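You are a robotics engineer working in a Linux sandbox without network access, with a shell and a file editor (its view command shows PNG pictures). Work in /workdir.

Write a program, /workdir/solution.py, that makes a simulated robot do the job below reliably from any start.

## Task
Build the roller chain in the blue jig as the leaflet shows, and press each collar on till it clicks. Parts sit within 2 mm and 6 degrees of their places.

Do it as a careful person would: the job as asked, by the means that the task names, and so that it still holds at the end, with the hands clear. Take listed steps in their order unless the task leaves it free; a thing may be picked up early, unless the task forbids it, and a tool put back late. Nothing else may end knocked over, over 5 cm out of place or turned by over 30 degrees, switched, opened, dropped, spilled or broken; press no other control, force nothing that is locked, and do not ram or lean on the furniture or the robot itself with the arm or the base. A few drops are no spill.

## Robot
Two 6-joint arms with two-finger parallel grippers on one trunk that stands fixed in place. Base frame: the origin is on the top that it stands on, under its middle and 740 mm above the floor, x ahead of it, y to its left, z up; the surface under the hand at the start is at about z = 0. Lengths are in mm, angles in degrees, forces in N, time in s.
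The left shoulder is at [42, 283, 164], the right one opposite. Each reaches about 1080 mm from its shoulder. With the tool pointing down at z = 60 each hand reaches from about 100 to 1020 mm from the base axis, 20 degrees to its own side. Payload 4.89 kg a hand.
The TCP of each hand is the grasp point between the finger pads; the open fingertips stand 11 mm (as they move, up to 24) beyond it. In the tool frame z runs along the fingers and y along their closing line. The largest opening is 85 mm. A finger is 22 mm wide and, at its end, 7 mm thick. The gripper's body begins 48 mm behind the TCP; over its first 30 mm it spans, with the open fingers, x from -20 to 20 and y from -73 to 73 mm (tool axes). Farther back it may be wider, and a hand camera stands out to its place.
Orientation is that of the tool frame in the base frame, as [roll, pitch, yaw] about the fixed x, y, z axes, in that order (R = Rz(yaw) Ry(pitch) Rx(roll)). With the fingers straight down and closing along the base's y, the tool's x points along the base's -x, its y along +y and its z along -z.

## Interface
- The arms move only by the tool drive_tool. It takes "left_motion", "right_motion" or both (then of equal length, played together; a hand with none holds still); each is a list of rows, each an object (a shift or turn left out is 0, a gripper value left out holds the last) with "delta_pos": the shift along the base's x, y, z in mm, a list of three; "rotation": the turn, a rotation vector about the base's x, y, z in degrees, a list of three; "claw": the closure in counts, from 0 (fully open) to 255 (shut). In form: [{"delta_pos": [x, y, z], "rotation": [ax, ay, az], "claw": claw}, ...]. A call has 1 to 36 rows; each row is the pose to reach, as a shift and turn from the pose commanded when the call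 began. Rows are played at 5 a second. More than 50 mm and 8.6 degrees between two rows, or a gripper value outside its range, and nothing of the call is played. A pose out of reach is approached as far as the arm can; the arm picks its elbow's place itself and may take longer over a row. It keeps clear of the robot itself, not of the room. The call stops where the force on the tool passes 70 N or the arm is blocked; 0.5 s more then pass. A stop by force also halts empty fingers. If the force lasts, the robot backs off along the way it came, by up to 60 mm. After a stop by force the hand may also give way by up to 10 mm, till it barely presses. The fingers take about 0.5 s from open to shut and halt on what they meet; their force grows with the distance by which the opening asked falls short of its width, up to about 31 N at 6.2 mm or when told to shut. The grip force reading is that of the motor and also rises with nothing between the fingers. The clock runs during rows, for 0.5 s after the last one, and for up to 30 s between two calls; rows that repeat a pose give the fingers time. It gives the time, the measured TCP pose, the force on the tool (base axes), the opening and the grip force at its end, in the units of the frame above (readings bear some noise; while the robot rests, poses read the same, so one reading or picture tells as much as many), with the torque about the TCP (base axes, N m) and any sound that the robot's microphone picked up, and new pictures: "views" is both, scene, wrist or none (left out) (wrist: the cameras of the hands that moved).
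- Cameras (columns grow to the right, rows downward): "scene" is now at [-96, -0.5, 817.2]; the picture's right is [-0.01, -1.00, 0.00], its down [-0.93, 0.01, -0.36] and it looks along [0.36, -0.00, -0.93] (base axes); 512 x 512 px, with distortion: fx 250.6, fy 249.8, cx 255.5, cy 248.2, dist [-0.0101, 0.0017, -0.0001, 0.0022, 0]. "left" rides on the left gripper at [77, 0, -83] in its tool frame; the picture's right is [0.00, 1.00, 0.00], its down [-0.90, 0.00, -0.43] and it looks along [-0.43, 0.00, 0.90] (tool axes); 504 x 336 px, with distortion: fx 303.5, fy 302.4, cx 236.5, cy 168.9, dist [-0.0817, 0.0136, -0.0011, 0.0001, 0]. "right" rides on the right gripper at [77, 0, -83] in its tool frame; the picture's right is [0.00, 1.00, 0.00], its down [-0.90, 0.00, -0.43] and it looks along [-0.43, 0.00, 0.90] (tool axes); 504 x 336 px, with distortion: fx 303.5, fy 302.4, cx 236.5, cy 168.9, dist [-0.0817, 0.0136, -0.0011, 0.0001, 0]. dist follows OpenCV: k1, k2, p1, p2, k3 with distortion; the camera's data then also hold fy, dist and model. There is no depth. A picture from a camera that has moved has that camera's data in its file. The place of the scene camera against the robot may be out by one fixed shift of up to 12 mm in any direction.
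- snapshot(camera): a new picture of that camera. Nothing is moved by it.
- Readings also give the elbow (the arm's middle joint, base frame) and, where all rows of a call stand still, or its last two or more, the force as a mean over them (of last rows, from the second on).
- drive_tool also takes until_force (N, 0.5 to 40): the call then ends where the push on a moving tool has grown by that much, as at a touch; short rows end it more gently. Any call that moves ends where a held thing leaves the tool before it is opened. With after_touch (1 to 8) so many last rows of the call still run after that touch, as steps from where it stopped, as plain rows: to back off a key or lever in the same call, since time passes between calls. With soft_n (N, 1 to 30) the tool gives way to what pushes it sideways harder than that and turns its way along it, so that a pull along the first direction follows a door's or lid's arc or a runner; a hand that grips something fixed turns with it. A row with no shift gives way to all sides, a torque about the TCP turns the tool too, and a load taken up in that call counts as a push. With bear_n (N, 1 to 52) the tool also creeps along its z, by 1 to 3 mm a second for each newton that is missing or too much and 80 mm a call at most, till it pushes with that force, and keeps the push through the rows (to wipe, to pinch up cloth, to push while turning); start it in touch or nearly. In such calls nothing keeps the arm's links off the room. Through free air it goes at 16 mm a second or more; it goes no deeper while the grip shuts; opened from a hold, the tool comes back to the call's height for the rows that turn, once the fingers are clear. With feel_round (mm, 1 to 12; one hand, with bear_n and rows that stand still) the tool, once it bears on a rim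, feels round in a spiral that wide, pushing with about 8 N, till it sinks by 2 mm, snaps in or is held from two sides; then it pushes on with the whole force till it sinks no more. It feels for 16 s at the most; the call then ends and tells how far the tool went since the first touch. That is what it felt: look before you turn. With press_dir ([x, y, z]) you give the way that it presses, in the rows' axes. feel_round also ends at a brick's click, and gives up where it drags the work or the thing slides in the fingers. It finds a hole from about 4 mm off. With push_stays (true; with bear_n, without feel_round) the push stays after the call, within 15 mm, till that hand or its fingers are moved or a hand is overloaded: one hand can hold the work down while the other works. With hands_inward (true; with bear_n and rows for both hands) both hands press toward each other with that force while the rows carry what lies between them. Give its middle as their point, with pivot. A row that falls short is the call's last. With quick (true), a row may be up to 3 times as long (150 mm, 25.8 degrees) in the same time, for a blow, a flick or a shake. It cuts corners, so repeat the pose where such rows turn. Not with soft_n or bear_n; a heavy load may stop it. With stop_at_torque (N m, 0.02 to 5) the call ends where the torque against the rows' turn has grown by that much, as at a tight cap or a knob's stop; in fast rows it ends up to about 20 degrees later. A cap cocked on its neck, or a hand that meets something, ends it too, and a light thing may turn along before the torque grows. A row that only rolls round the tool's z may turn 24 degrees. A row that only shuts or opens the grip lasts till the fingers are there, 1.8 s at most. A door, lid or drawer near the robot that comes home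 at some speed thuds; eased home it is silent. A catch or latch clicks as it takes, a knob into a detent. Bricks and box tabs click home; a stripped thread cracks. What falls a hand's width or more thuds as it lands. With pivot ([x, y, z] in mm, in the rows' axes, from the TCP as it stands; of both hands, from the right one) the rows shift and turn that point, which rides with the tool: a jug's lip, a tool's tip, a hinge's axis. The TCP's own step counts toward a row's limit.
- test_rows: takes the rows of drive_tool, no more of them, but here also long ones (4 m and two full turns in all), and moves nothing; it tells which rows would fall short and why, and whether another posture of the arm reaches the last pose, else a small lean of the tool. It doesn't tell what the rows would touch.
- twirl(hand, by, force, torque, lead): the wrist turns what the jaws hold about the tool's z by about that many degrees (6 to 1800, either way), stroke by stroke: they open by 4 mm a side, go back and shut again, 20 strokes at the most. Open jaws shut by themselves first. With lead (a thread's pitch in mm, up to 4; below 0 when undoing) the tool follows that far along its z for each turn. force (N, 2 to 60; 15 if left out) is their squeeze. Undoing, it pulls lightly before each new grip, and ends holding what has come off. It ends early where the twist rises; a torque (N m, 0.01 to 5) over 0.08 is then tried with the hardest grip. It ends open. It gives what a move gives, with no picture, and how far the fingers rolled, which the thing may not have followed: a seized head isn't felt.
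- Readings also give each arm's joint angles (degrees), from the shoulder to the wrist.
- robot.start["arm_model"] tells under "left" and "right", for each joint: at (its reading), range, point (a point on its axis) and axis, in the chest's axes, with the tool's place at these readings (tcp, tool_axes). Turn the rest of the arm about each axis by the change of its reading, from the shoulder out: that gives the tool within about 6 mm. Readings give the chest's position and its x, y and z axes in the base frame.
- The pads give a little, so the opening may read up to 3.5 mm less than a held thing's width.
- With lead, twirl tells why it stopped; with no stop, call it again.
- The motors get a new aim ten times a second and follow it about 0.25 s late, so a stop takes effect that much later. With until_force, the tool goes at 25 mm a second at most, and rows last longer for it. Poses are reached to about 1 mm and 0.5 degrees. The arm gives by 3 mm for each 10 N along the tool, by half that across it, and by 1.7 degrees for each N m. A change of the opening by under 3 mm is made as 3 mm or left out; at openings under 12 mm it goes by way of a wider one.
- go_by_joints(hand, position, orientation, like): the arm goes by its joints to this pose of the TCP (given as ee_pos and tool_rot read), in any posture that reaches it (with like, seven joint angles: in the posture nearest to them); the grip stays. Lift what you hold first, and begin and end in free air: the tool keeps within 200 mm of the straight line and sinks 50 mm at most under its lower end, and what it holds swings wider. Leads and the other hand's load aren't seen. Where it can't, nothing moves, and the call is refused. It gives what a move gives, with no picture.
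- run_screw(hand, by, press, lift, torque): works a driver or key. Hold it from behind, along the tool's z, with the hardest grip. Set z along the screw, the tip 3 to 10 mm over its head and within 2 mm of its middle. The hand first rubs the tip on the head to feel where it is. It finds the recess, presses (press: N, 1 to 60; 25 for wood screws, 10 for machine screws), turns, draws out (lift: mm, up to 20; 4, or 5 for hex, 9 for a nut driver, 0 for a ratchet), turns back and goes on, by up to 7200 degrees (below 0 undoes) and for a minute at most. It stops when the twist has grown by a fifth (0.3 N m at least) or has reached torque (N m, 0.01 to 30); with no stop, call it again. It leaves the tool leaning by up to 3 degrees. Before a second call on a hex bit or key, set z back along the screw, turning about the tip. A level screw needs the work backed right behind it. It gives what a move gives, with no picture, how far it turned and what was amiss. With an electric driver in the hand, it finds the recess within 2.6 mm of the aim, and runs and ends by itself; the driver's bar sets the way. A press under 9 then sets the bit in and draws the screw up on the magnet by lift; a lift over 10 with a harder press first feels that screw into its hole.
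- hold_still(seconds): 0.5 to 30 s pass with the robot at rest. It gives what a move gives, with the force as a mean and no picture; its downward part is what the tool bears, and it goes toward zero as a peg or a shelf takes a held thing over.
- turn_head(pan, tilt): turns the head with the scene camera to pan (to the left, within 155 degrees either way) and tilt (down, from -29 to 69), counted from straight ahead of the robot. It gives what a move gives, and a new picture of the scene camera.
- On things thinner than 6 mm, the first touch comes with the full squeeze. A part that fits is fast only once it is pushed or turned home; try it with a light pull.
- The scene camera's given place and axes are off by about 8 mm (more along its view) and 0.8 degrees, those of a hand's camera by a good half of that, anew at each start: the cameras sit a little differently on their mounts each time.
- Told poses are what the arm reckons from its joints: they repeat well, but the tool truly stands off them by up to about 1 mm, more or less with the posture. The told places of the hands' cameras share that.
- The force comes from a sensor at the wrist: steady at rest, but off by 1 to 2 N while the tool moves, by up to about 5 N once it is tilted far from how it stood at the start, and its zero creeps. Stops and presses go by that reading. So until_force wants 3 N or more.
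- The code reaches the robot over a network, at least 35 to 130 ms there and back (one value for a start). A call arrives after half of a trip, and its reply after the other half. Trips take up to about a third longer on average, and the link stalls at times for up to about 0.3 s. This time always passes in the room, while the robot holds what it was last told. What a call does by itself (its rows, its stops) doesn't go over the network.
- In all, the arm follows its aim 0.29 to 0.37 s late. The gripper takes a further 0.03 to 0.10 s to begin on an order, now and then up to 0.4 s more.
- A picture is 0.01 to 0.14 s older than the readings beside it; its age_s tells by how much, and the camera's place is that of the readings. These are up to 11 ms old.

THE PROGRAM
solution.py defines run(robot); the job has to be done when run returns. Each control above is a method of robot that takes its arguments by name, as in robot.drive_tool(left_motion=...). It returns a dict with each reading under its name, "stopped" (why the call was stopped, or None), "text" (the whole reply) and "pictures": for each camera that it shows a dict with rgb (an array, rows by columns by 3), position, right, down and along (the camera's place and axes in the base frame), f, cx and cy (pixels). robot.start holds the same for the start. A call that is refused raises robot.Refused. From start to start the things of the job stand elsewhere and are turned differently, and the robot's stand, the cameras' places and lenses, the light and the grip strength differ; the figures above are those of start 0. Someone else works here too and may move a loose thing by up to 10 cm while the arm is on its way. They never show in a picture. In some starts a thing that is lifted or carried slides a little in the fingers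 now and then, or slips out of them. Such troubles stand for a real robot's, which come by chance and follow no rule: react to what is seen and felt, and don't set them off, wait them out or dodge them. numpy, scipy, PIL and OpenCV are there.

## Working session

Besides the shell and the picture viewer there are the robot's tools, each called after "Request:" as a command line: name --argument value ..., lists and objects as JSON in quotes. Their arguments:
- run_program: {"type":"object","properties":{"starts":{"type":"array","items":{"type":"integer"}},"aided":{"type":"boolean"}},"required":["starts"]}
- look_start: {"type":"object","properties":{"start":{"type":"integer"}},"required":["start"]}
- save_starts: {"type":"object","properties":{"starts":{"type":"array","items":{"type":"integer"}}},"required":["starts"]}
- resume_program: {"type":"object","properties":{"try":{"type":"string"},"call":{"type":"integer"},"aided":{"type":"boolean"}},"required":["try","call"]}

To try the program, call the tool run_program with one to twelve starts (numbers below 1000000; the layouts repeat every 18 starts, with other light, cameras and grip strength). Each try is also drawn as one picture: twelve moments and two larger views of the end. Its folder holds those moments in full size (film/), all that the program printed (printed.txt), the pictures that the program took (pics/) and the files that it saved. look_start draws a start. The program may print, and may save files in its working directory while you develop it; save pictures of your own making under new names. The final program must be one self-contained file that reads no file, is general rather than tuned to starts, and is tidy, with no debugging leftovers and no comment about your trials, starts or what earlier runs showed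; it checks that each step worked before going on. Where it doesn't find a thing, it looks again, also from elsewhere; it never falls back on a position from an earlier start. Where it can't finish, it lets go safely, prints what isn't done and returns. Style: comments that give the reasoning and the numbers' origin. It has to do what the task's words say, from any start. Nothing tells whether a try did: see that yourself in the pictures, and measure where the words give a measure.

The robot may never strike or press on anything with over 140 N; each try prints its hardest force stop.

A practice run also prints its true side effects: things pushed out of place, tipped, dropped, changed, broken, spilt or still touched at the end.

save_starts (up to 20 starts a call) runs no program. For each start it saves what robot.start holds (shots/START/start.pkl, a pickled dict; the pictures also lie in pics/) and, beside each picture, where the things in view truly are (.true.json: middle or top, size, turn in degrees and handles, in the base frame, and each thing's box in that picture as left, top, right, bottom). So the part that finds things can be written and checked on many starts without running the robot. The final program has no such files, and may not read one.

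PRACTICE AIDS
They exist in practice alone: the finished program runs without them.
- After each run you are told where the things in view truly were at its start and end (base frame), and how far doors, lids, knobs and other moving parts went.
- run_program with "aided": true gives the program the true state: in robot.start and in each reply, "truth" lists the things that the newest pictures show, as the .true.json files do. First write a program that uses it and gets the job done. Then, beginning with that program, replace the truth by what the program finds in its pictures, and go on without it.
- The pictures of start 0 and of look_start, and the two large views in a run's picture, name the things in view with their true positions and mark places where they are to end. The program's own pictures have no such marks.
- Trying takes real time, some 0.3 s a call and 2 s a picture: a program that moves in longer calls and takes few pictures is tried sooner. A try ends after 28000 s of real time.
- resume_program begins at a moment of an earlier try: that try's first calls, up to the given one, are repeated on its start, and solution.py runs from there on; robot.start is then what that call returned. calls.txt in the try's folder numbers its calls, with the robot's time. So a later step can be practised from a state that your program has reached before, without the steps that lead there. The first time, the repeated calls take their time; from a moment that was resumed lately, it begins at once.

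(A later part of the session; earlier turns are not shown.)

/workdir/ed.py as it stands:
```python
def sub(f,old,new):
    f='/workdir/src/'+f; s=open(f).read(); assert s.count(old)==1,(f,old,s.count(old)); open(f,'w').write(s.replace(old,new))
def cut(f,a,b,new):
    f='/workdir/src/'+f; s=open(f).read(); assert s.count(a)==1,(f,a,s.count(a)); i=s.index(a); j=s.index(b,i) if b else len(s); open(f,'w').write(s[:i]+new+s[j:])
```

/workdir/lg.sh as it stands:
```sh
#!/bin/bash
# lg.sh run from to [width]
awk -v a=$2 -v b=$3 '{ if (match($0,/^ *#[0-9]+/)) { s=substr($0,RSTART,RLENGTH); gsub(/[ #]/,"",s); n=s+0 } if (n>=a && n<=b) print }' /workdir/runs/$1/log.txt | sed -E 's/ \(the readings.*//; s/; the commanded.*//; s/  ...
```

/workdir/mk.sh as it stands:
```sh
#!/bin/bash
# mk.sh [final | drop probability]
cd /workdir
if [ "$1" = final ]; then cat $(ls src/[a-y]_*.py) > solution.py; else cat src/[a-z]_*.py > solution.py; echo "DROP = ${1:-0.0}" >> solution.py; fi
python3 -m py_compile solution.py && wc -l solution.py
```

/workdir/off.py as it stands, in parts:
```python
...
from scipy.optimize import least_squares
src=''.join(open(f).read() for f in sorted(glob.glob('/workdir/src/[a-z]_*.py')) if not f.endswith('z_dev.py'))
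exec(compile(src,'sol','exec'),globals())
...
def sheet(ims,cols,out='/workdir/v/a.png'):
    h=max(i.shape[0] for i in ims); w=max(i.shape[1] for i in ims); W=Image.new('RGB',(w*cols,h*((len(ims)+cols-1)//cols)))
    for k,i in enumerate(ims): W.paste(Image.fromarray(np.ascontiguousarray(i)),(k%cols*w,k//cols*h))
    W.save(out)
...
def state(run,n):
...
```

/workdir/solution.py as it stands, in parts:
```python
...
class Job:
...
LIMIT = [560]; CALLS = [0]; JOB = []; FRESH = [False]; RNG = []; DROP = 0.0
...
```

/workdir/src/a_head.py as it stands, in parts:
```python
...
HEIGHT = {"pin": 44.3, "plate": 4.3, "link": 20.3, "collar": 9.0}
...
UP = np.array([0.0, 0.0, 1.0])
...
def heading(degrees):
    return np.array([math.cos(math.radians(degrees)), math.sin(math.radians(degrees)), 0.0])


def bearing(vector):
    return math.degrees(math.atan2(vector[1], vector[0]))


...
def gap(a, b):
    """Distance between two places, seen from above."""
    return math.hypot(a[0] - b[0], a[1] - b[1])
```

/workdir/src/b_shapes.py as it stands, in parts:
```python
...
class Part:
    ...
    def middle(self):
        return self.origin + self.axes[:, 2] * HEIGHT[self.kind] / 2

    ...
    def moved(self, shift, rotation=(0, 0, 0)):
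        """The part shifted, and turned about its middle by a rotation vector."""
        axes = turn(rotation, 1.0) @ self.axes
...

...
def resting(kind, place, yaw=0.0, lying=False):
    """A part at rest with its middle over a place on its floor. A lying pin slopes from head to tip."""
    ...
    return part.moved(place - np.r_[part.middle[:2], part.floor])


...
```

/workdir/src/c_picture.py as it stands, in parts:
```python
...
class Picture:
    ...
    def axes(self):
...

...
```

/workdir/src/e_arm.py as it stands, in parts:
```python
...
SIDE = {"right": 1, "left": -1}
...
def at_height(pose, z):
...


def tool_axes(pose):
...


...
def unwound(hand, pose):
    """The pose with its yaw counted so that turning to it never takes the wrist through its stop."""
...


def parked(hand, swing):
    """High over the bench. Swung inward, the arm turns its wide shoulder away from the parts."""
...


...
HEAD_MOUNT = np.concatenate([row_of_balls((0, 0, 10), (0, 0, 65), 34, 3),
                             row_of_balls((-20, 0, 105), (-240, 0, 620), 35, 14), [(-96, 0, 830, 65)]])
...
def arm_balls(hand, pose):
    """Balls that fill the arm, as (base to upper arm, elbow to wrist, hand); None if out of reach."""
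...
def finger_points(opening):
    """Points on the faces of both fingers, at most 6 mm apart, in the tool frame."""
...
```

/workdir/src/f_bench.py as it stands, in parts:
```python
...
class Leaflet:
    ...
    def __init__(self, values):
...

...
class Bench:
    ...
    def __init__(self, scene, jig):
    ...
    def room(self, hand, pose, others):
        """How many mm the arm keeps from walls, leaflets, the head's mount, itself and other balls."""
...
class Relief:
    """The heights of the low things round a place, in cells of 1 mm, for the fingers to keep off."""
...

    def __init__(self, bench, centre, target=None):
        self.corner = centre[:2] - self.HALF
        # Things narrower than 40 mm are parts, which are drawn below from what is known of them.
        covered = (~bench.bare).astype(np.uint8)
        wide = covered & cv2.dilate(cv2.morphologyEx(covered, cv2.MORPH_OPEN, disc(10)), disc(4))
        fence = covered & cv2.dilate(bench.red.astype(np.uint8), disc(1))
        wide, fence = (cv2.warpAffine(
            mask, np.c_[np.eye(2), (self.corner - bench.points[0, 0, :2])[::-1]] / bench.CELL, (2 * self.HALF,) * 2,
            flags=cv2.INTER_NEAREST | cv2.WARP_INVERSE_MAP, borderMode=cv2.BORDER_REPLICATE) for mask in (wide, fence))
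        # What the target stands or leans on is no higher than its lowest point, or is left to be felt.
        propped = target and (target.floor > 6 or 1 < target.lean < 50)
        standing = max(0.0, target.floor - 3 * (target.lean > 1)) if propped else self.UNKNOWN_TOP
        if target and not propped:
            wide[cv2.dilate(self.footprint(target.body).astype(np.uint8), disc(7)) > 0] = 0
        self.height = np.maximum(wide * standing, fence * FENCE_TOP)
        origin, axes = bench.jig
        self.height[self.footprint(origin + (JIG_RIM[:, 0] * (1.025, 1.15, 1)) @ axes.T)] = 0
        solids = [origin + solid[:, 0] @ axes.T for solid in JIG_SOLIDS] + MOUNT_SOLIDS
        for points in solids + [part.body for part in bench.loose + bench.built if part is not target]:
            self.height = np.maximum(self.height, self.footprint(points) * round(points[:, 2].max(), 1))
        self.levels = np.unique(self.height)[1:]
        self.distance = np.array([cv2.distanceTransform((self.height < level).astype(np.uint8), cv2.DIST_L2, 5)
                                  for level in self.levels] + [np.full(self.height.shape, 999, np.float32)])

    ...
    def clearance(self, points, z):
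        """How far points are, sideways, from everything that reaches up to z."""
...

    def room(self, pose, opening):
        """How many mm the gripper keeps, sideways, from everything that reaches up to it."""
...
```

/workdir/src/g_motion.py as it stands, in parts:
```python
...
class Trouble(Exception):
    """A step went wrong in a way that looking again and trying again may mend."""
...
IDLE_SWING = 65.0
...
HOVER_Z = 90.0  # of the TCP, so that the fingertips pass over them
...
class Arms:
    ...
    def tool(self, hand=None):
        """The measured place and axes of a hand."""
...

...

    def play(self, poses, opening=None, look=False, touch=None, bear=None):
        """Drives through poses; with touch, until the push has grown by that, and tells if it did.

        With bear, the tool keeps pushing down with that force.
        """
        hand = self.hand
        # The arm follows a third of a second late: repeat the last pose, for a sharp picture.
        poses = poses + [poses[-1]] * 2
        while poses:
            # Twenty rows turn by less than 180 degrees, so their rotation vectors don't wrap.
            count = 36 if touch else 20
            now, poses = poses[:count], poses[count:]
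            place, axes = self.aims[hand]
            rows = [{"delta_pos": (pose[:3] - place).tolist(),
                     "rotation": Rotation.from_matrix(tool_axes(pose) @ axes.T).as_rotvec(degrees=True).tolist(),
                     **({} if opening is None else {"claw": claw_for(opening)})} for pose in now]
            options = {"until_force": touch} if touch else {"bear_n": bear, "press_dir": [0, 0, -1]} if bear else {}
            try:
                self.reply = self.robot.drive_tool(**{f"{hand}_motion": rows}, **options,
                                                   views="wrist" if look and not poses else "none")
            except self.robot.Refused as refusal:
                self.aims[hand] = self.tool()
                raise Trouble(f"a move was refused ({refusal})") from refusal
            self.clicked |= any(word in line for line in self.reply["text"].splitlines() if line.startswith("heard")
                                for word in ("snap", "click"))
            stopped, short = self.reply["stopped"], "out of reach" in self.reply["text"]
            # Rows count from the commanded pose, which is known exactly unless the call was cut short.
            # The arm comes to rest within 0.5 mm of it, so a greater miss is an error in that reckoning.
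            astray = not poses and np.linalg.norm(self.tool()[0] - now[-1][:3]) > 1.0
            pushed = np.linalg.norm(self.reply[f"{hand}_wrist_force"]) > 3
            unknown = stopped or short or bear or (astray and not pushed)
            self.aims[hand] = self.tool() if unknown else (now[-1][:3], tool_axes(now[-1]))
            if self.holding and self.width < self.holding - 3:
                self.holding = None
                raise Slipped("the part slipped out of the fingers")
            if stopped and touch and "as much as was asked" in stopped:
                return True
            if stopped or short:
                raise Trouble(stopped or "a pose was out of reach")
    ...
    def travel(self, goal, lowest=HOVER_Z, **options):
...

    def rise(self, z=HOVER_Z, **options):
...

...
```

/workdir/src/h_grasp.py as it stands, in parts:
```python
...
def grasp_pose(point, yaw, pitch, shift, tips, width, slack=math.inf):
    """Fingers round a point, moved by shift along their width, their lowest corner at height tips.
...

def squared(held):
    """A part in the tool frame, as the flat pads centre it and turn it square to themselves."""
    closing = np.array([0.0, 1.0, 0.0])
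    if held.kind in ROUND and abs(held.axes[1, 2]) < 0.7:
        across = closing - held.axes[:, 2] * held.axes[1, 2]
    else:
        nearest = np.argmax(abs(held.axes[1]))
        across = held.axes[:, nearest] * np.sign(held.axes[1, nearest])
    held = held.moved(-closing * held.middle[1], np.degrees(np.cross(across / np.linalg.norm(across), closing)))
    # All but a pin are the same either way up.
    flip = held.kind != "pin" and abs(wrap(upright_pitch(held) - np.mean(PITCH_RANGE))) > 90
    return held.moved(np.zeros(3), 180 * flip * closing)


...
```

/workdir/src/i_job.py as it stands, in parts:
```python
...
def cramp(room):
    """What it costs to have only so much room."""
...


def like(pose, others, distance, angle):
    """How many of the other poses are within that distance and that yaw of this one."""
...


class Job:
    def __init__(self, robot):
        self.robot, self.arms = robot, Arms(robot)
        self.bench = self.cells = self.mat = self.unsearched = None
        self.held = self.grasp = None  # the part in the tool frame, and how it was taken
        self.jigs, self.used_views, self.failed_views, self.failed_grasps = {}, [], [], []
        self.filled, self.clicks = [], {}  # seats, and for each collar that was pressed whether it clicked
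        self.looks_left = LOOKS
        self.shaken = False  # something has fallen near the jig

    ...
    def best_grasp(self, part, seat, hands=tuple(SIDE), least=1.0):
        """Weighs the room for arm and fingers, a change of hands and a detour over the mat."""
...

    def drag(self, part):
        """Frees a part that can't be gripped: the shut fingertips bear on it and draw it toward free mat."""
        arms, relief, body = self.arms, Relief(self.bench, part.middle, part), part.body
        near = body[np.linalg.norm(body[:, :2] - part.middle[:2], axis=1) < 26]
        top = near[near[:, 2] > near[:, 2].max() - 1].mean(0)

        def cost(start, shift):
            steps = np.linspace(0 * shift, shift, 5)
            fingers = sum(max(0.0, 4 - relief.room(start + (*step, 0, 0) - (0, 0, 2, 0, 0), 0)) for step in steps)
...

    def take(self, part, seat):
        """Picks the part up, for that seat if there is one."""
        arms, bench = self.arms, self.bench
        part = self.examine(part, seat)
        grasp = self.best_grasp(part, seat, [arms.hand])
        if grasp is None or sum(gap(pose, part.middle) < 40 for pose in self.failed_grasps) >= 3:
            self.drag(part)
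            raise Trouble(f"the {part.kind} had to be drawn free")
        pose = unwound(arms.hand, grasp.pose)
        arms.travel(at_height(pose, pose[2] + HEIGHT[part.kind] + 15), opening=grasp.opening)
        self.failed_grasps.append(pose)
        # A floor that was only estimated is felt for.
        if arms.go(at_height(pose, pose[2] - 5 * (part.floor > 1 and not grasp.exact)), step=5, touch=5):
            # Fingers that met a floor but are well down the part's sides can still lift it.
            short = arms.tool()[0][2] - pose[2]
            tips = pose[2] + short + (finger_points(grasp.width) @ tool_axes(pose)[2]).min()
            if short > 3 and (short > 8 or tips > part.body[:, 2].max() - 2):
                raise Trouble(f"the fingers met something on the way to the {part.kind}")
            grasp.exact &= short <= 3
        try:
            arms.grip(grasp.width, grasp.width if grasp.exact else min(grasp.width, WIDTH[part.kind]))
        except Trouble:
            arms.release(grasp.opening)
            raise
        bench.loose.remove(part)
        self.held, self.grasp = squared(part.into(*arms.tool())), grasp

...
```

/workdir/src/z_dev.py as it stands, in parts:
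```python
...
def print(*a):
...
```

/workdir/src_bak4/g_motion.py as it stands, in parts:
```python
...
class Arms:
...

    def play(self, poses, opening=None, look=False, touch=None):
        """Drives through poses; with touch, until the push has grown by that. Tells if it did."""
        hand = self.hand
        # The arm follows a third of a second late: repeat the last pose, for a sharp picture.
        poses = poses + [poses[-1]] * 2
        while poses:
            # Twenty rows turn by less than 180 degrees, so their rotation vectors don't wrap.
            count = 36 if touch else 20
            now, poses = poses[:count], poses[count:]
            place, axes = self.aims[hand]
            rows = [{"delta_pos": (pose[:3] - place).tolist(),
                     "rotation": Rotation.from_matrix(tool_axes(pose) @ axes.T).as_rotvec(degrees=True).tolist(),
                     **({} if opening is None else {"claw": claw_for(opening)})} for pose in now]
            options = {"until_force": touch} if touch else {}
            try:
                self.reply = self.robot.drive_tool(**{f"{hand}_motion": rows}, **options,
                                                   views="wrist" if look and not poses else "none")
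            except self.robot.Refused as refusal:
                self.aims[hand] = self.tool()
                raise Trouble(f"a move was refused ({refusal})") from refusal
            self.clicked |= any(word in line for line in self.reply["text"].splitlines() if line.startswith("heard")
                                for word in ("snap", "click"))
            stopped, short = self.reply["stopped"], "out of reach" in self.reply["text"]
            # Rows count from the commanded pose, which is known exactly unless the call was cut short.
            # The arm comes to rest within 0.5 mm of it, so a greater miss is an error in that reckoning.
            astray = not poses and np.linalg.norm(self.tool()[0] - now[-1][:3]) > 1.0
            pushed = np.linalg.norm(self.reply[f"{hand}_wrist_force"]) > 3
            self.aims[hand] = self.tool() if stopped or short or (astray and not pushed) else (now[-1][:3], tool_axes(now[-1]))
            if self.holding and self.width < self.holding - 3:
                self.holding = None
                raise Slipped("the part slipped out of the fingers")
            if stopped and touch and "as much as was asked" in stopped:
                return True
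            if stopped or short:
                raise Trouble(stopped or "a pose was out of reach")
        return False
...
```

```bash
cd /workdir; ./lg.sh 026_start65 0 999 170; echo; ./lg.sh 027_start40 0 999 170
```

```text
   #134 t412 l n5 [187.7, -197.4, 220.1] y3 w85.2   PIC
   #135 t418 l n7 [119.9, -228.3, 220.3] y0 w85.2   PIC
#135 handiest ((pin[193.3, -219.4, 5.5] y-26 l95 s0.99), pin[75, 0, 32.3] y0 s1.00) -> pin[193.3, -219.4, 5.5] y-26 l95 s0.99
#135 take (pin[193.3, -219.4, 5.5] y-26 l95 s0.99, pin[75, 0, 32.3] y0 s1.00) RAISED Trouble('the pin is out of reach')
PRINT Trying again, as the pin is out of reach.
   #136 t424 l n3 [120, -228.3, 220.3] y0 w85.2
#136 handiest ((pin[193.3, -219.4, 5.5] y-26 l95 s0.99), pin[75, 0, 32.3] y0 s1.00) -> pin[193.3, -219.4, 5.5] y-26 l95 s0.99
#136 take (pin[193.3, -219.4, 5.5] y-26 l95 s0.99, pin[75, 0, 32.3] y0 s1.00) RAISED Trouble('the pin is out of reach')
PRINT Trying again, as the pin is out of reach.
   #137 t425 l n3 [120, -228.3, 220.3] y0 w85.2
   #138 t427 l n6 [259.5, -228.1, 220.2] y0 w85.2   PIC
   #139 t434 l n8 [189.8, -420.2, 220] y-45 w85.2   PIC
   #140 t442 l n14 [329.5, 91.5, 220.7] y-90 w85.2   PIC
   #141 t448 l n7 [119.8, 91.9, 220.4] y-90 w85.2   PIC
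   #142 t454 l n8 [189.5, -164.2, 220.2] y-90 w85.2   PIC
   #143 t461 l n8 [190.1, -420.2, 219.8] y-135 w85.2   PIC
   #144 t466 l n15 [459.9, 91.9, 220.2] y-180 w85.2   PIC
   #145 t472 l n13 [400, -356, 220.5] y-180 w85.2   PIC
   #146 t478 l n20 [433.4, 179.4, 569.9] y-30 w85.2
   #147 t480 l n6 [440.2, 286.1, 640.4] y0 w85.2
   #148 t484 r n14 [439.8, -286, 640.3] y0 w24.8
   #149 t487 l n14 [98.8, 19.5, 640.4] y-65 w85.2
   #150 t492 r n20 [459.5, -612.1, 220] y-135 w85.2   PIC
   #151 t498 r n14 [190.2, -611.7, 219.4] y135 w85.2   PIC
   #152 t504 r n20 [317.5, -302, 220.5] y-90 w85.2
   #153 t507 r n9 [189.7, -36.4, 219.6] y-90 w85.2   PIC
   #154 t511 r n8 [329.7, 155.7, 219.8] y-90 w85.2   PIC
   #155 t516 r n9 [460.2, -99.7, 219.8] y-135 w85.2   PIC
   #156 t521 r n11 [459.9, -483.6, 219.8] y-135 w85.2   PIC
   #157 t526 r n12 [119.9, -228.3, 219.6] y-135 w85.2   PIC
   #158 t530 r n6 [259.6, -228.2, 219.6] y-135 w85.2   PIC
   #159 t535 r n10 [259.3, 92, 219.6] y-90 w85.2   PIC
   #160 t541 r n17 [329.6, -548.3, 220] y-90 w85.2   PIC
   #161 t547 r n14 [119.9, -612, 220.3] y-0 w85.2   PIC
   #162 t554 r n20 [329.7, -35.4, 220.1] y-0 w85.2   PIC
   #163 t558 r n8 [120.1, -164.1, 220.4] y-0 w85.2   PIC
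   #164 t564 r n14 [460, 155.8, 219.6] y-90 w85.2   PIC
   #165 t569 r n15 [260, -356, 219.9] y-90 w85.2   PIC
   #166 t575 r n14 [119.7, 156.4, 220.3] y-90 w85.2   PIC
   #167 t580 r n11 [119.7, -227.8, 220.2] y-90 w85.2   PIC
   #168 t586 r n20 [443.7, -591.5, 219.9] y38 w85.2
   #169 t588 r n3 [459.7, -611.9, 220.2] y45 w85.2   PIC
   #170 t592 r n10 [120.3, -611.2, 219.7] y45 w85.2   PIC
   #171 t599 r n19 [459.4, -163.8, 219.7] y135 w85.2   PIC
   #172 t603 r n8 [399.5, 92.3, 220] y135 w85.2   PIC
   #173 t607 r n9 [119.5, -35.4, 220.3] y135 w85.2   PIC
   #174 t613 r n16 [260, -484.2, 219.9] y90 w85.2   PIC
   #175 t620 r n20 [195.1, -574.7, 220] y-41 w85.2
   #176 t625 r n20 [120, -612.1, 220.1] y-180 w85.2   PIC
   #177 t630 r n14 [259.5, -356.3, 220] y-180 w85.2   PIC
   #178 t636 r n18 [399.5, 155.8, 220.1] y-90 w85.2   PIC
   #179 t641 r n10 [119.5, -36.4, 219.5] y-90 w85.2   PIC
   #180 t646 r n8 [119.8, -227.3, 219.9] y-45 w85.2   PIC
PRINT Not done: dev limit.
   #181 t649 r n3 [119.8, -227.3, 219.9] y-45 w85.2
   #182 t652 r n14 [440, -286.2, 640.1] y-0 w85.2
PRINT 3 in

   #160 t459 l n5 [149.4, -287.9, 220.2] y-90 w85.3   PIC
   #161 t463 l n6 [190, -156, 219.7] y-90 w85.3   PIC
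#161 handiest ((plate[140.3, -282.6, 11.9] y89 l90 s0.92), plate[50, 0, 40.4] y0 s1.00) -> plate[140.3, -282.6, 11.9] y89 l90 s0.92
   #162 t469 l n14 [140.4, -282.5, 189.8] y-1 w85.3   PIC
#162 look_at (plate[140.3, -282.6, 11.9] y89 l90 s0.92, G(left [144.3, -282.6, 18.6, -0.8, 50] o85 c128 rough), 190) -> (pic, plate[139.5, -290, 11.9] y88 l90 s0.80)
   #163 t474 l n7 [159.5, -270, 90] y-2 w85.3   PIC
#163 look_at (plate[139.5, -290, 11.9] y88 l90 s0.80, G(left [143.5, -290.1, 18.6, -1.7, 50] o85 c125 rough), 90.00) -> (pic, None)
#163 measure  -> plate[135.3, -289.7, 12.7] y88 l115 s0.91
   #164 t482 l n20 [140.5, -280.3, 90] y-135 w0.0
   #165 t484 l n6 [136.6, -284.4, 60.4] y-150 w0.0
   #166 t486 l n12 [136.8, -284.6, 46.7] y-150 w0.0 F[-0.1, 0.3, 0.6] TOUCH
   #167 t489 l n12 [111.7, -284.2, 42.3] y-150 w0.0 F[0.2, 0.1, -0.3]
   #168 t490 l n4 [111.9, -284.5, 90.2] y-150 w0.0
#168 drag (plate[135.3, -289.7, 12.7] y88 l115 s0.91) -> None
#168 take (plate[140.3, -282.6, 11.9] y89 l90 s0.92, plate[50, 0, 40.4] y0 s1.00) RAISED Trouble('the plate had to be drawn free')
PRINT Trying again, as the plate had to be drawn free.
   #169 t492 l n3 [111.9, -284.5, 90.2] y-150 w0.0
#169 handiest ((plate[122.8, -289.7, 12.7] y88 l115 s0.91), plate[50, 0, 40.4] y0 s1.00) -> plate[122.8, -289.7, 12.7] y88 l115 s0.91
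   #170 t497 l n20 [123, -269.5, 189.7] y-1 w85.3
   #171 t498 l n2 [123, -269.5, 189.5] y-1 w85.3   PIC
#171 look_at (plate[122.8, -289.7, 12.7] y88 l115 s0.91, G(left [126.8, -289.8, 19.3, -1.3, 50] o85 c159 rough), 190) -> (pic, plate[115.6, -289.3, 2.2] y-92 s0.97)
   #172 t505 l n17 [115.2, -269.3, 90] y-92 w32.7   PIC
#172 look_at (plate[115.6, -289.3, 2.2] y-92 s0.97, G(left [116.3, -265.8, 25.4, -91.8, -15] o33.0 c173 rough), 90.00) -> (pic, plate[115.2, -289.6, 2.2] y-92 s0.87)
#172 measure  -> plate[115.3, -289.5, 2.2] y-92 s0.88
   #173 t512 l n20 [120.6, -289.9, 40.1] y0 w0.0
   #174 t514 l n2 [120.7, -289.7, 40.2] y0 w0.0
   #175 t516 l n12 [120.7, -290.1, 30.3] y0 w0.0 F[-1.5, 1.5, 0.9] TOUCH
   #176 t520 l n17 [83.3, -268.5, 26.2] y0 w0.0 F[2.8, -0.1, 4.6]
   #177 t521 l n4 [81.5, -267.4, 87.7] y0 w0.0
#177 drag (plate[115.3, -289.5, 2.2] y-92 s0.88) -> None
#177 take (plate[122.8, -289.7, 12.7] y88 l115 s0.91, plate[50, 0, 40.4] y0 s1.00) RAISED Trouble('the plate had to be drawn free')
PRINT Trying again, as the plate had to be drawn free.
   #178 t522 l n3 [81.6, -267.4, 90.1] y0 w0.0
#178 handiest ((plate[95.8, -278.3, 2.2] y-92 s0.88), plate[50, 0, 40.4] y0 s1.00) -> plate[95.8, -278.3, 2.2] y-92 s0.88
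   #179 t528 l n19 [96.1, -278.2, 190] y-92 w32.7   PIC
#179 look_at (plate[95.8, -278.3, 2.2] y-92 s0.88, G(left [96.6, -254.7, 25.4, -91.8, -15] o33.0 c128 rough), 190) -> (pic, plate[115.2, -289.2, 2.2] y-92 s0.95)
   #180 t532 l n5 [115.4, -269.3, 89.5] y-92 w32.7   PIC
#180 look_at (plate[115.2, -289.2, 2.2] y-92 s0.95, G(left [116, -265.6, 25.4, -91.9, -15] o33.0 c170 rough), 90.00) -> (pic, plate[115.3, -289.6, 2.2] y-92 s0.87)
#180 measure  -> plate[115.2, -289.5, 2.2] y-92 s0.87
   #181 t539 l n20 [121.3, -288.9, 40.6] y-0 w0.0
   #182 t540 l n2 [121.1, -288.9, 40.5] y-0 w0.0
   #183 t542 l n12 [121.3, -289.4, 30.3] y-0 w0.0 F[-0.8, 2.3, 1] TOUCH
   #184 t546 l n17 [83.6, -267.8, 26.3] y-0 w0.0 F[3.7, -0.5, 5.6]
   #185 t548 l n4 [82.1, -266.7, 87.2] y-0 w0.0
#185 drag (plate[115.2, -289.5, 2.2] y-92 s0.87) -> None
#185 take (plate[95.8, -278.3, 2.2] y-92 s0.88, plate[50, 0, 40.4] y0 s1.00) RAISED Trouble('the plate had to be drawn free')
PRINT Trying again, as the plate had to be drawn free.
   #186 t549 l n3 [82.1, -266.7, 90.1] y-0 w0.0
#186 handiest ((plate[95.8, -278.2, 2.2] y-92 s0.87), plate[50, 0, 40.4] y0 s1.00) -> plate[95.8, -278.2, 2.2] y-92 s0.87
   #187 t554 l n19 [96.3, -278.3, 190.4] y-92 w32.7   PIC
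#187 look_at (plate[95.8, -278.2, 2.2] y-92 s0.87, G(left [96.5, -254.7, 25.4, -91.9, -15] o33.0 c128 rough), 190) -> (pic, plate[115.4, -289.1, 2.2] y-92 s0.95)
   #188 t558 l n5 [115.2, -268.9, 90.6] y-92 w32.7   PIC
#188 look_at (plate[115.4, -289.1, 2.2] y-92 s0.95, G(left [116.2, -265.5, 25.4, -91.9, -15] o33.0 c170 rough), 90.00) -> (pic, plate[115.3, -289.6, 2.2] y-92 s0.86)
#188 measure  -> plate[115.3, -289.5, 2.2] y-92 s0.87
   #189 t565 l n20 [120.9, -290.1, 40.8] y0 w0.0
   #190 t566 l n2 [120.9, -289.9, 41] y0 w0.0
   #191 t568 l n12 [121.1, -289.9, 30.2] y0 w0.0 F[-1.2, 1.7, 0.3] TOUCH
   #192 t573 l n17 [84.3, -268.5, 26.2] y0 w0.0 F[3.2, -0.1, 5.2]
   #193 t574 l n4 [82, -267, 87.2] y0 w0.0
#193 drag (plate[115.3, -289.5, 2.2] y-92 s0.87) -> None
#193 take (plate[95.8, -278.2, 2.2] y-92 s0.87, plate[50, 0, 40.4] y0 s1.00) RAISED Trouble('the plate had to be drawn free')
PRINT Trying again, as the plate had to be drawn free.
   #194 t576 l n3 [82, -267.2, 90.1] y0 w0.0
#194 handiest ((plate[95.8, -278.2, 2.2] y-92 s0.87), plate[50, 0, 40.4] y0 s1.00) -> plate[95.8, -278.2, 2.2] y-92 s0.87
   #195 t580 l n19 [95.8, -278.3, 190.2] y-92 w32.7   PIC
#195 look_at (plate[95.8, -278.2, 2.2] y-92 s0.87, G(left [96.6, -254.7, 25.4, -91.8, -15] o33.0 c128 rough), 190) -> (pic, plate[114.9, -288.8, 2.2] y-92 s0.95)
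   #196 t584 l n5 [114.8, -269.3, 89.6] y-92 w32.7   PIC
#196 look_at (plate[114.9, -288.8, 2.2] y-92 s0.95, G(left [115.7, -265.3, 25.4, -91.9, -15] o33.0 c170 rough), 90.00) -> (pic, plate[115.3, -289.5, 2.2] y-92 s0.87)
#196 measure  -> plate[115.2, -289.4, 2.2] y-92 s0.88
   #197 t592 l n20 [120.6, -289.9, 40.4] y-0 w0.0
   #198 t593 l n2 [120.6, -289.8, 40.6] y-0 w0.0
   #199 t595 l n12 [120.8, -289.9, 30.3] y-0 w0.0 F[-1.6, 1.9, 1.3] TOUCH
   #200 t599 l n17 [83.6, -267.6, 26.2] y-0 w0.0 F[3.6, 0, 5.8]
   #201 t600 l n4 [81.8, -267.2, 86.9] y0 w0.0
#201 drag (plate[115.2, -289.4, 2.2] y-92 s0.88) -> None
#201 take (plate[95.8, -278.2, 2.2] y-92 s0.87, plate[50, 0, 40.4] y0 s1.00) RAISED Trouble('the plate had to be drawn free')
PRINT Trying again, as the plate had to be drawn free.
   #202 t602 l n3 [82, -267.2, 89.7] y0 w0.0
#202 handiest ((plate[95.7, -278.1, 2.2] y-92 s0.88), plate[50, 0, 40.4] y0 s1.00) -> plate[95.7, -278.1, 2.2] y-92 s0.88
   #203 t607 l n19 [95.9, -278, 190.3] y-92 w32.7   PIC
#203 look_at (plate[95.7, -278.1, 2.2] y-92 s0.88, G(left [96.5, -254.6, 25.4, -91.9, -15] o33.0 c128 rough), 190) -> (pic, plate[115.1, -289, 2.2] y-92 s0.96)
   #204 t610 l n5 [114.8, -269, 90.3] y-92 w32.7   PIC
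#204 look_at (plate[115.1, -289, 2.2] y-92 s0.96, G(left [115.8, -265.5, 25.4, -91.9, -15] o33.0 c170 rough), 90.00) -> (pic, plate[115.4, -289.7, 2.2] y-92 s0.87)
#204 measure  -> plate[115.3, -289.5, 2.2] y-92 s0.88
   #205 t618 l n20 [120.9, -289.4, 40.8] y0 w0.0
   #206 t619 l n2 [120.9, -289.3, 41] y0 w0.0
#206 drag (plate[115.3, -289.5, 2.2] y-92 s0.88) RAISED GiveUp('dev limit')
#206 take (plate[95.7, -278.1, 2.2] y-92 s0.88, plate[50, 0, 40.4] y0 s1.00) RAISED GiveUp('dev limit')
PRINT Not done: dev limit.
   #207 t620 l n4 [120.8, -288.8, 90] y0 w0.0
   #208 t625 l n20 [439.9, 286.4, 640] y-0 w0.0
   #209 t626 l n2 [439.8, 286.3, 640] y-0 w0.0
PRINT 10 in
```

```bash
cd /workdir; ./lg.sh 020_start71 0 110 150 | head -30; cat pv.py; python3 pv.py 027_start40:163,172 2>&1 | tail -3
```

```text
   #87 t260 l n5 [271.5, -119.4, 220.9] y-86 w85.1   PIC
#87 handiest ((plate[267.3, -217.9, 7.6] y-51 l11 s0.90), None) -> plate[267.3, -217.9, 7.6] y-51 l11 s0.90
   #88 t264 l n7 [267, -218, 190.5] y-51 w31.3   PIC
#88 look_at (plate[267.3, -217.9, 7.6] y-51 l11 s0.90, G(left [268.1, -218.9, 29.1, -51.1, 3.3] o31 c46 rough), 190) -> (pic, plate[267.5, -213, 16.6]
   #89 t267 l n5 [267.2, -213.2, 90.9] y-52 w31.3   PIC
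#89 look_at (plate[267.5, -213, 16.6] y-52 l13 s0.92, G(left [269.1, -215, 38, -52.5, 6.8] o31 c21 rough), 90.00) -> (pic, plate[267.6, -212.8, 16.1] 
#89 measure  -> plate[267.8, -213.2, 15.2] y-53 l13 s0.89
   #90 t272 l n11 [267.4, -213.1, 57.1] y-0 w0.0
   #91 t274 l n12 [267.7, -213.4, 42.2] y-0 w0.0 F[-0.4, -0.3, -0.1] TOUCH
   #92 t278 l n14 [222.5, -213.2, 41.2] y-0 w0.0 F[-0.1, -0.2, -1]
   #93 t279 l n4 [222.6, -213.2, 90.7] y-0 w0.0
#93 drag (plate[267.8, -213.2, 15.2] y-53 l13 s0.89) -> None
#93 take (plate[267.3, -217.9, 7.6] y-51 l11 s0.90, None) RAISED Trouble('the plate had to be drawn free')
PRINT Trying again, as the plate had to be drawn free.
   #94 t280 l n3 [222.6, -213.2, 90.7] y-0 w0.0
#94 handiest ((plate[245.3, -213.2, 15.2] y-53 l13 s0.89), None) -> plate[245.3, -213.2, 15.2] y-53 l13 s0.89
   #95 t283 l n9 [245.4, -212.9, 189.9] y-52 w32.9   PIC
#95 look_at (plate[245.3, -213.2, 15.2] y-53 l13 s0.89, G(left [228.9, -191.7, 39.5, -52.6, 10.9] o33.0 c37 rough), 190) -> (pic, plate[263.8, -213.3,
   #96 t286 l n5 [263.2, -213.1, 90.4] y-47 w29.9   PIC
#96 look_at (plate[263.8, -213.3, 16.8] y-47 l8 s0.93, G(left [265.7, -215.3, 38.3, -46.9, 7.2] o31 c45 rough), 90.00) -> (pic, plate[264.5, -213.5, 1
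#96 measure  -> plate[264.3, -213.4, 15.6] y-47 l8 s0.90
   #97 t291 l n10 [253.8, -202.2, 58.6] y-47 w32.9
   #98 t293 l n7 [253.7, -202.3, 38.6] y-47 w32.9 F[-0.5, 0.8, -0.3] TOUCH
   #99 t294 l n4 [253.8, -202.4, 38.9] y-47 w23.9
#99 take (plate[245.3, -213.2, 15.2] y-53 l13 s0.89, None) -> plate[-27.2, 0, 5.9] y-180 l142 s0.90 G(left [254, -202.4, 39.3, -47, 44.6] o33.0 c105 r
   #100 t298 l n14 [135.2, -167.1, 39.5] y-47 w23.9
   #101 t300 l n11 [135.7, -167.4, 26.6] y-47 w23.9 F[-0.8, 0.7, -0.2] TOUCH
   #102 t302 l n4 [135.7, -167.5, 26.5] y-47 w32.9
   #103 t303 l n4 [135.4, -166.7, 89.5] y-47 w32.9
#103 set_aside () -> None
from off import *
# pv.py run:n[,n..] ... ; prints truth of parts near the tool
ims=[]
for a in sys.argv[1:]:
    run,ns=a.split(':')
    for n in map(int,ns.split(',')):
        try: p,L=cpic(run,n)
        except Exception as e: print(run,n,'none'); continue
        near=[t for t in L.get('truth',[]) if t['name'] in NAMES and gap(t['centre'],p.tool[0])<45]
        print(run,n,p.tool[0].round(),[(NAMES[t['name']],t['centre'],t['yaw'],t['tilt']) for t in near])
        ims.append(lab(cv2.resize(p.data['rgb'],None,fx=.78,fy=.78,interpolation=cv2.INTER_AREA),f'{run[9:]} {n}'))
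sheet(ims,3)
027_start40 163 [ 160. -270.   90.] [('plate', [135.0, -289.0, 11.0], -92.0, 63)]
027_start40 172 [ 115. -269.   90.] [('plate', [115.0, -289.0, 2.0], -92.0, 180)]
```

View /workdir/v/a.png

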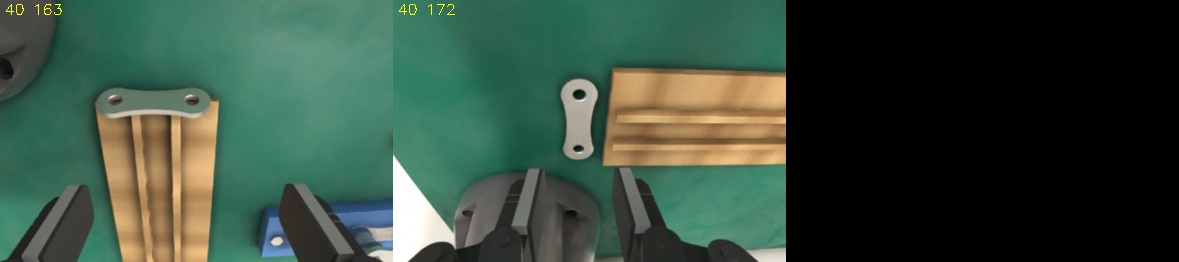

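```bash
cd /workdir; cat > e.py <<'E'
from ed import *
sub('f_bench.py','def __init__(self, bench, centre, target=None):','def __init__(self, bench, centre, target=None, by_feel=True):')
sub('f_bench.py','propped = target and (target.floor > 6 or 1 < target.lean < 50)','propped = target and (target.floor > 6 or (by_feel and 1 < target.lean < 50))')
sub('h_grasp.py','def squared(held):','''def pushes_of(part):
    """Poses of the shut fingertips just behind a part, each with the way in which they push it."""
    body, first = part.body, bearing(part.axes[:, 2 if part.kind == "pin" else 0])
    for way, turned, pitch in product(first + np.arange(0, 360, 30), range(0, 360, 45), (0, 20, -20, 35, -35)):
        ahead = heading(way)
        rear = (body @ ahead).min()
        tips = body[body @ ahead < rear + 8, 2].min() + 0.8
        pose = grasp_pose(np.r_[part.middle[:2], tips], way + turned, pitch, -11 * np.sign(pitch), tips, 0)
        fingers = pose[:3] + finger_points(0) @ tool_axes(pose).T
        front = (fingers @ ahead)[fingers[:, 2] < body[:, 2].max() + 2].max()
        # The sloping end of a leaning finger would ride up over the part.
        if pitch * tool_axes(pose)[:, 0] @ ahead < 0.1:
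            yield pose + np.r_[(rear - front - 3) * ahead, 0, 0], np.r_[ahead, 0, 0]


def squared(held):''')
cut('i_job.py','    def drag(self, part):','    def take(self','''    def nudge(self, part):
        """Frees a part that can't be gripped: the shut fingertips push it toward free mat."""
        arms, relief = self.arms, Relief(self.bench, part.middle, part, by_feel=False)

        def cost(start, shift):
            steps = np.linspace(0 * shift, shift, 5)
            fingers = sum(max(0.0, 4 - relief.room(start + step, 0)) ** 2 for step in steps)
            bumps = sum(np.mean(relief.clearance(part.body + step[:3], part.floor + 2) < 1) for step in steps[1:])
            space = relief.clearance(part.body + shift[:3], 1).clip(0, 20)
            arm = min(arms.room(arms.hand, at_height(start + step, z)) for step in steps[::4] for z in (start[2], 90))
            return (3 * fingers + 60 * bumps - space.min() - space.mean() + cramp(arm) / 4 + abs(start[4]) / 3
                    + np.linalg.norm(shift) / 10 + 30 * like(start, self.nudges, 15, 25))

        ways = [(start, length * ahead) for start, ahead in pushes_of(part) if relief.room(start, 0) >= 1
                for length in (25, 45)]
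        ways = [(cost(*way), *way) for way in ways]
        price, start, shift = min(ways, key=lambda way: way[0], default=(math.inf, None, None))
        if price == math.inf:
            raise Trouble(f"there is no room to take the {part.kind}")
        self.nudges.append(start)
        self.failed_grasps = [pose for pose in self.failed_grasps if gap(pose, part.middle) > 60]
        start = unwound(arms.hand, start)
        arms.travel(at_height(start, start[2] + HEIGHT[part.kind] + 15), opening=0)
        arms.go(start, step=5, touch=4)
        if arms.tool()[0][2] < start[2] + 3:
            arms.go(arms.pose + shift, step=5, touch=8)
            arms.go(arms.pose - 3 * shift / np.linalg.norm(shift))
            self.bench.loose = [other.moved(shift[:3] * 0.8) if other is part else other for other in self.bench.loose]
        arms.rise()

''')
sub('i_job.py','''            self.drag(part)
            raise Trouble(f"the {part.kind} had to be drawn free")''','''            self.nudge(part)
            raise Trouble(f"the {part.kind} had to be pushed free")''')
sub('i_job.py','self.jigs, self.used_views, self.failed_views, self.failed_grasps = {}, [], [], []','''self.jigs = {}  # the jig as each arm reckons it
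        self.used_views, self.failed_views, self.failed_grasps, self.nudges = [], [], [], []  # poses not to repeat''')
sub('z_dev.py',"'drag'","'nudge'")
cut('g_motion.py','    def play(self','        hand = self.hand','''    def play(self, poses, opening=None, look=False, touch=None):
        """Drives through poses; with touch, until the push has grown by that, and tells if it did."""
''')
sub('g_motion.py','''{"until_force": touch} if touch else {"bear_n": bear, "press_dir": [0, 0, -1]} if bear else {}''','''{"until_force": touch} if touch else {}''')
sub('g_motion.py','stopped or short or bear or (astray','stopped or short or (astray')
E
python3 e.py; cat > t37.py <<'E'
from off import *
import traceback
class Stop(Exception): pass
def test(run,n,part,hand):
    j=state(run,n); j.nudges=[]; j.arms.hand=hand; j.bench.refuted=[]
    j.arms.idle={h: np.concatenate([*arm_balls(h, parked(h, IDLE_SWING)), HEAD_MOUNT]) for h in SIDE}
    j.bench.loose=[p for p in j.bench.loose if gap(p.middle,part.middle)>40 or p.kind!=part.kind]+[part]
    def trav(p,**k): print('  start',p); j._p=p
    j.arms.travel=trav
    def go(p,**k):
        print('  go',p,k); j.arms.aims[hand]=(p[:3],tool_axes(p)); j.arms.reply[hand+'_ee_pos']=p[:3]
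    j.arms.go=go
    for k in range(2):
        t=time.time()
        try: j.nudge(part)
        except Trouble as e: print(e)
        print(run,round(time.time()-t,1),'s')
        j.bench.loose=[p for p in j.bench.loose if gap(p.middle,part.middle)>50 or p.kind!=part.kind]+[part]
test('015_start40',159,resting('plate',np.array([115.3,-289.5,0]),-92),'left')
p=resting('plate',np.array([135.3,-289.7,0]),88,True); p=p.moved(np.zeros(3),25*p.axes[:,0]); p=p.moved(-p.floor*UP); print(p.lean,p.middle)
test('015_start40',159,p,'left')
test('017_start65',133,resting('pin',np.array([192.5,-218.5,0]),-26,True),'left')
p=resting('plate',np.array([267.8,-213.2,0]),-53); p=p.moved(13*UP,13*p.axes[:,1]); print(p.lean,p.middle,p.floor)
test('017_start71',86,p,'left')
E
python3 t37.py
```

```text
  start [ 114.93 -242.06   46.7  -182.    -20.  ]
  go [ 114.93 -242.06   27.4  -182.    -20.  ] {'step': 5, 'touch': 4}
  go [ 114.06 -267.05   27.4  -182.    -20.  ] {'step': 5, 'touch': 8}
  go [ 114.16 -264.05   27.4  -182.    -20.  ] {}
  go [ 114.16 -264.05   90.   -182.    -20.  ] {}
015_start40 0.7 s
  start [ 114.93 -242.06   46.7    -2.     20.  ]
  go [ 114.93 -242.06   27.4    -2.     20.  ] {'step': 5, 'touch': 4}
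  go [ 114.06 -267.05   27.4    -2.     20.  ] {'step': 5, 'touch': 8}
  go [ 114.16 -264.05   27.4    -2.     20.  ] {}
  go [ 114.16 -264.05   90.     -2.     20.  ] {}
015_start40 0.7 s
115.0 [ 135.3  -289.7    11.69]
  start [ 109.45 -245.39   47.43   28.     20.  ]
  go [ 109.45 -245.39   28.13   28.     20.  ] {'step': 5, 'touch': 4}
  go [ 121.18 -267.47   28.13   28.     20.  ] {'step': 5, 'touch': 8}
  go [ 119.78 -264.82   28.13   28.     20.  ] {}
  go [ 119.78 -264.82   90.     28.     20.  ] {}
015_start40 0.6 s
  start [ 109.45 -245.39   47.43 -152.    -20.  ]
  go [ 109.45 -245.39   28.13 -152.    -20.  ] {'step': 5, 'touch': 4}
  go [ 121.18 -267.47   28.13 -152.    -20.  ] {'step': 5, 'touch': 8}
  go [ 119.78 -264.82   28.13 -152.    -20.  ] {}
  go [ 119.78 -264.82   90.   -152.    -20.  ] {}
015_start40 0.6 s
  start [ 191.68 -177.8    86.72    4.    -20.  ]
  go [ 191.68 -177.8    27.42    4.    -20.  ] {'step': 5, 'touch': 4}
  go [ 194.82 -222.69   27.42    4.    -20.  ] {'step': 5, 'touch': 8}
  go [ 194.61 -219.7    27.42    4.    -20.  ] {}
  go [ 194.61 -219.7    90.      4.    -20.  ] {}
017_start65 0.8 s
  start [ 191.68 -177.8    86.72 -176.     20.  ]
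  go [ 191.68 -177.8    27.42 -176.     20.  ] {'step': 5, 'touch': 4}
  go [ 194.82 -222.69   27.42 -176.     20.  ] {'step': 5, 'touch': 8}
  go [ 194.61 -219.7    27.42 -176.     20.  ] {}
  go [ 194.61 -219.7    90.   -176.     20.  ] {}
017_start65 0.8 s
13.0 [ 267.8  -213.2    15.15] 4.755009199436973
  start [ 286.18 -175.09   63.73  -23.    -20.  ]
  go [ 286.18 -175.09   44.43  -23.    -20.  ] {'step': 5, 'touch': 4}
  go [ 276.41 -198.1    44.43  -23.    -20.  ] {'step': 5, 'touch': 8}
  go [ 277.58 -195.34   44.43  -23.    -20.  ] {}
  go [ 277.58 -195.34   90.    -23.    -20.  ] {}
017_start71 0.4 s
  start [ 286.18 -175.09   63.73 -203.     20.  ]
  go [ 286.18 -175.09   44.43 -203.     20.  ] {'step': 5, 'touch': 4}
  go [ 276.41 -198.1    44.43 -203.     20.  ] {'step': 5, 'touch': 8}
  go [ 277.58 -195.34   44.43 -203.     20.  ] {}
  go [ 277.58 -195.34   90.   -203.     20.  ] {}
017_start71 0.4 s
```

```bash
cd /workdir; cat > e.py <<'E'
from ed import *
cut('i_job.py','    def nudge(self, part):','    def take(self','''    def nudge(self, part):
        """Frees a part that can't be gripped: the shut fingertips push it to where it can be."""
        arms, bench = self.arms, self.bench
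        relief = Relief(bench, part.middle, part, by_feel=False)

        @cache
        def outcome(shift):
            steps = np.linspace(0, 1, 5)[1:, None] * shift
            bumps = sum(np.mean(relief.clearance(part.body + step, part.floor + 2) < 1) for step in steps)
            grasp = self.best_grasp(part.moved(shift), None, ignoring=part)
            return 60 * bumps + (min(grasp.cost, 240) if grasp else 300) / 3 + np.linalg.norm(shift) / 10

        def cost(start, end):
            fingers = sum(max(0.0, 4 - relief.room(pose, 0)) ** 2 for pose in np.linspace(start, end, 5))
            arm = min(arms.room(arms.hand, at_height(pose, z)) for pose in (start, end) for z in (start[2], HOVER_Z))
            return 3 * fingers + cramp(arm) / 4 + abs(start[4]) / 2 + 30 * like(start, self.nudges, 15, 180)

        ways = [(cost(start, start + (*shift, 0, 0)) + outcome(tuple(shift)), start, shift)
                for start, ahead in pushes_of(part) if relief.room(start, 0) >= 1 for shift in (25 * ahead, 48 * ahead)]
        price, start, shift = min(ways, key=lambda way: way[0], default=(math.inf, None, None))
        if price == math.inf:
            raise Trouble(f"there is no room to take the {part.kind}")
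        self.nudges.append(start)
        self.failed_grasps = [pose for pose in self.failed_grasps if gap(pose, part.middle) > 60]
        start = unwound(arms.hand, start)
        arms.travel(at_height(start, start[2] + HEIGHT[part.kind] + 15), opening=0)
        arms.go(start, step=5, touch=4)
        if arms.tool()[0][2] < start[2] + 3:
            arms.go(arms.pose + (*shift, 0, 0), step=5, touch=8)
            arms.go(arms.pose - (*shift / 10, 0, 0))
            bench.loose[bench.loose.index(part)] = part.moved(0.8 * shift)
        arms.rise()

''')
sub('h_grasp.py','''np.r_[(rear - front - 3) * ahead, 0, 0], np.r_[ahead, 0, 0]''','''np.r_[(rear - front - 3) * ahead, 0, 0], ahead''')
E
python3 e.py; grep -n "Relief(" src/*.py
```

```text
src/i_job.py:144:        arms, relief = self.arms, Relief(self.bench, part.middle, part)
src/i_job.py:175:        relief, best = Relief(bench, part.middle, part), (math.inf, None)
src/i_job.py:225:        relief = Relief(bench, part.middle, part, by_feel=False)
src/i_job.py:309:            relief = Relief(bench, spot) if poses else None
```

```bash
cd /workdir; cat > e.py <<'E'
from ed import *
sub('i_job.py','''        relief = Relief(bench, part.middle, part, by_feel=False)

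        @cache''','''        relief = Relief(bench, part.middle, part, by_feel=False)
        bench.loose.remove(part)

        @cache''')
sub('i_job.py',', None, ignoring=part)',', None)')
sub('i_job.py','''default=(math.inf, None, None))
        if price == math.inf:''','''default=(math.inf, None, 0 * UP))
        bench.loose.append(part.moved(shift / 2))
        if price == math.inf:''')
sub('i_job.py','''            bench.loose[bench.loose.index(part)] = part.moved(0.8 * shift)
''','')
sub('i_job.py','start + (*shift, 0, 0))','start + np.r_[shift, 0, 0])')
sub('i_job.py','arms.go(arms.pose + (*shift, 0, 0), step=5, touch=8)','arms.go(arms.pose + np.r_[shift, 0, 0], step=5, touch=8)')
sub('i_job.py','arms.go(arms.pose - (*shift / 10, 0, 0))','arms.go(arms.pose - np.r_[shift / 10, 0, 0])')
E
python3 e.py; sed -i 's/start + (\*shift, 0, 0))/X/' src/i_job.py; grep -n "np.r_\[shift" src/i_job.py; python3 t37.py | grep -v " {}"
```

```text
240:        ways = [(cost(start, start + np.r_[shift, 0, 0]) + outcome(tuple(shift)), start, shift)
252:            arms.go(arms.pose + np.r_[shift, 0, 0], step=5, touch=8)
253:            arms.go(arms.pose - np.r_[shift / 10, 0, 0])
  start [ 114.93 -242.06   46.7  -182.    -20.  ]
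  go [ 114.93 -242.06   27.4  -182.    -20.  ] {'step': 5, 'touch': 4}
  go [ 114.06 -267.05   27.4  -182.    -20.  ] {'step': 5, 'touch': 8}
015_start40 1.1 s
  start [ 114.93 -242.06   46.7    -2.     20.  ]
  go [ 114.93 -242.06   27.4    -2.     20.  ] {'step': 5, 'touch': 4}
  go [ 114.06 -267.05   27.4    -2.     20.  ] {'step': 5, 'touch': 8}
015_start40 1.1 s
115.0 [ 135.3  -289.7    11.69]
  start [ 113.11 -247.97   45.13  -62.      0.  ]
  go [ 113.11 -247.97   25.83  -62.      0.  ] {'step': 5, 'touch': 4}
  go [ 124.85 -270.05   25.83  -62.      0.  ] {'step': 5, 'touch': 8}
015_start40 0.8 s
  start [ 113.11 -247.97   45.13  -62.      0.  ]
  go [ 113.11 -247.97   25.83  -62.      0.  ] {'step': 5, 'touch': 4}
  go [ 124.85 -270.05   25.83  -62.      0.  ] {'step': 5, 'touch': 8}
015_start40 0.8 s
  start [ 176.66 -255.6    86.7  -206.     20.  ]
  go [ 176.66 -255.6    27.4  -206.     20.  ] {'step': 5, 'touch': 4}
  go [ 197.7  -212.45   27.4  -206.     20.  ] {'step': 5, 'touch': 8}
017_start65 1.3 s
  start [ 176.66 -255.6    86.7   -26.    -20.  ]
  go [ 176.66 -255.6    27.4   -26.    -20.  ] {'step': 5, 'touch': 4}
  go [ 197.7  -212.45   27.4   -26.    -20.  ] {'step': 5, 'touch': 8}
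017_start65 1.3 s
13.0 [ 267.8  -213.2    15.15] 4.755009199436973
  start [ 237.45 -172.92   64.11  -53.      0.  ]
  go [ 237.45 -172.92   44.81  -53.      0.  ] {'step': 5, 'touch': 4}
  go [ 252.49 -192.89   44.81  -53.      0.  ] {'step': 5, 'touch': 8}
017_start71 0.5 s
  start [ 286.18 -175.09   63.73  -23.    -20.  ]
  go [ 286.18 -175.09   44.43  -23.    -20.  ] {'step': 5, 'touch': 4}
  go [ 276.41 -198.1    44.43  -23.    -20.  ] {'step': 5, 'touch': 8}
017_start71 0.5 s
```

```bash
cd /workdir; sed -i 's/like(start, self.nudges, 15, 180)/like(start, self.nudges, 15, 360)/' src/i_job.py; cat > t38.py <<'E'
from off import *
j=state('015_start40',159); hand='left'; j.arms.hand=hand
j.arms.idle={h: np.concatenate([*arm_balls(h, parked(h, IDLE_SWING)), HEAD_MOUNT]) for h in SIDE}
part=resting('plate',np.array([115.3,-289.5,0]),-92)
j.bench.loose=[p for p in j.bench.loose if gap(p.middle,part.middle)>40]
R=Relief(j.bench,part.middle,part,False)
best={}
for s,a in pushes_of(part):
    k=round(bearing(a)); r=(round(min(j.arms.room(hand,s),10*R.room(s,0)),1),round(j.arms.room(hand,s),1),round(R.room(s,0),1),s.round().tolist())
    if k not in best or r>best[k]: best[k]=r
for k,v in best.items():
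    print(k,v,[ (lambda g: g and round(g.cost))(j.best_grasp(part.moved(l*heading(k)),None)) for l in (25,48)])
sheet([cv2.resize((R.height*5).clip(0,255).astype(np.uint8),None,fx=2,fy=2)[...,None].repeat(3,2)],1)
E
python3 t38.py
```

```text
-92 (36.4, 36.4, 10.6, [117.0, -237.0, 25.0, 133.0, 0.0]) [None, None]
-62 (58.1, 58.1, 8.0, [95.0, -242.0, 27.0, 208.0, -35.0]) [None, None]
-32 (47.0, 47.0, 17.0, [82.0, -263.0, 27.0, 238.0, -35.0]) [247, None]
-2 (27.6, 27.6, 18.0, [86.0, -284.0, 27.0, 268.0, -35.0]) [None, None]
28 (7.0, 7.0, 17.0, [81.0, -304.0, 27.0, 253.0, -35.0]) [None, None]
58 (-3.8, -3.8, 0.0, [97.0, -319.0, 27.0, 238.0, -35.0]) [101, 30]
88 (-4.0, -4.0, 0.0, [114.0, -328.0, 27.0, 268.0, -35.0]) [67, 23]
118 (0.0, 10.6, 0.0, [140.0, -329.0, 27.0, 253.0, -35.0]) [64, 30]
148 (0.0, 35.0, 0.0, [154.0, -308.0, 27.0, 238.0, -35.0]) [45, 35]
178 (0.0, 46.3, 0.0, [145.0, -286.0, 27.0, 268.0, -35.0]) [49, 51]
-152 (0.0, 30.5, 0.0, [147.0, -275.0, 27.0, 298.0, -20.0]) [55, 68]
-122 (0.0, 39.8, 0.0, [142.0, -247.0, 25.0, 553.0, 0.0]) [None, 195]
```

```bash
cd /workdir; python3 res.py 0 1 017_start71:86 017_start65:133; cat >> solution.py <<'E'
_bg=Job.best_grasp
def _bg2(self, part, seat, hands=tuple(SIDE), least=1.0):
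    if len(hands)==1 and not self.nudges: return None
    return _bg(self, part, seat, hands, least)
Job.best_grasp=_bg2
LIMIT[0]=44
E
```

```text
1963 solution.py
```

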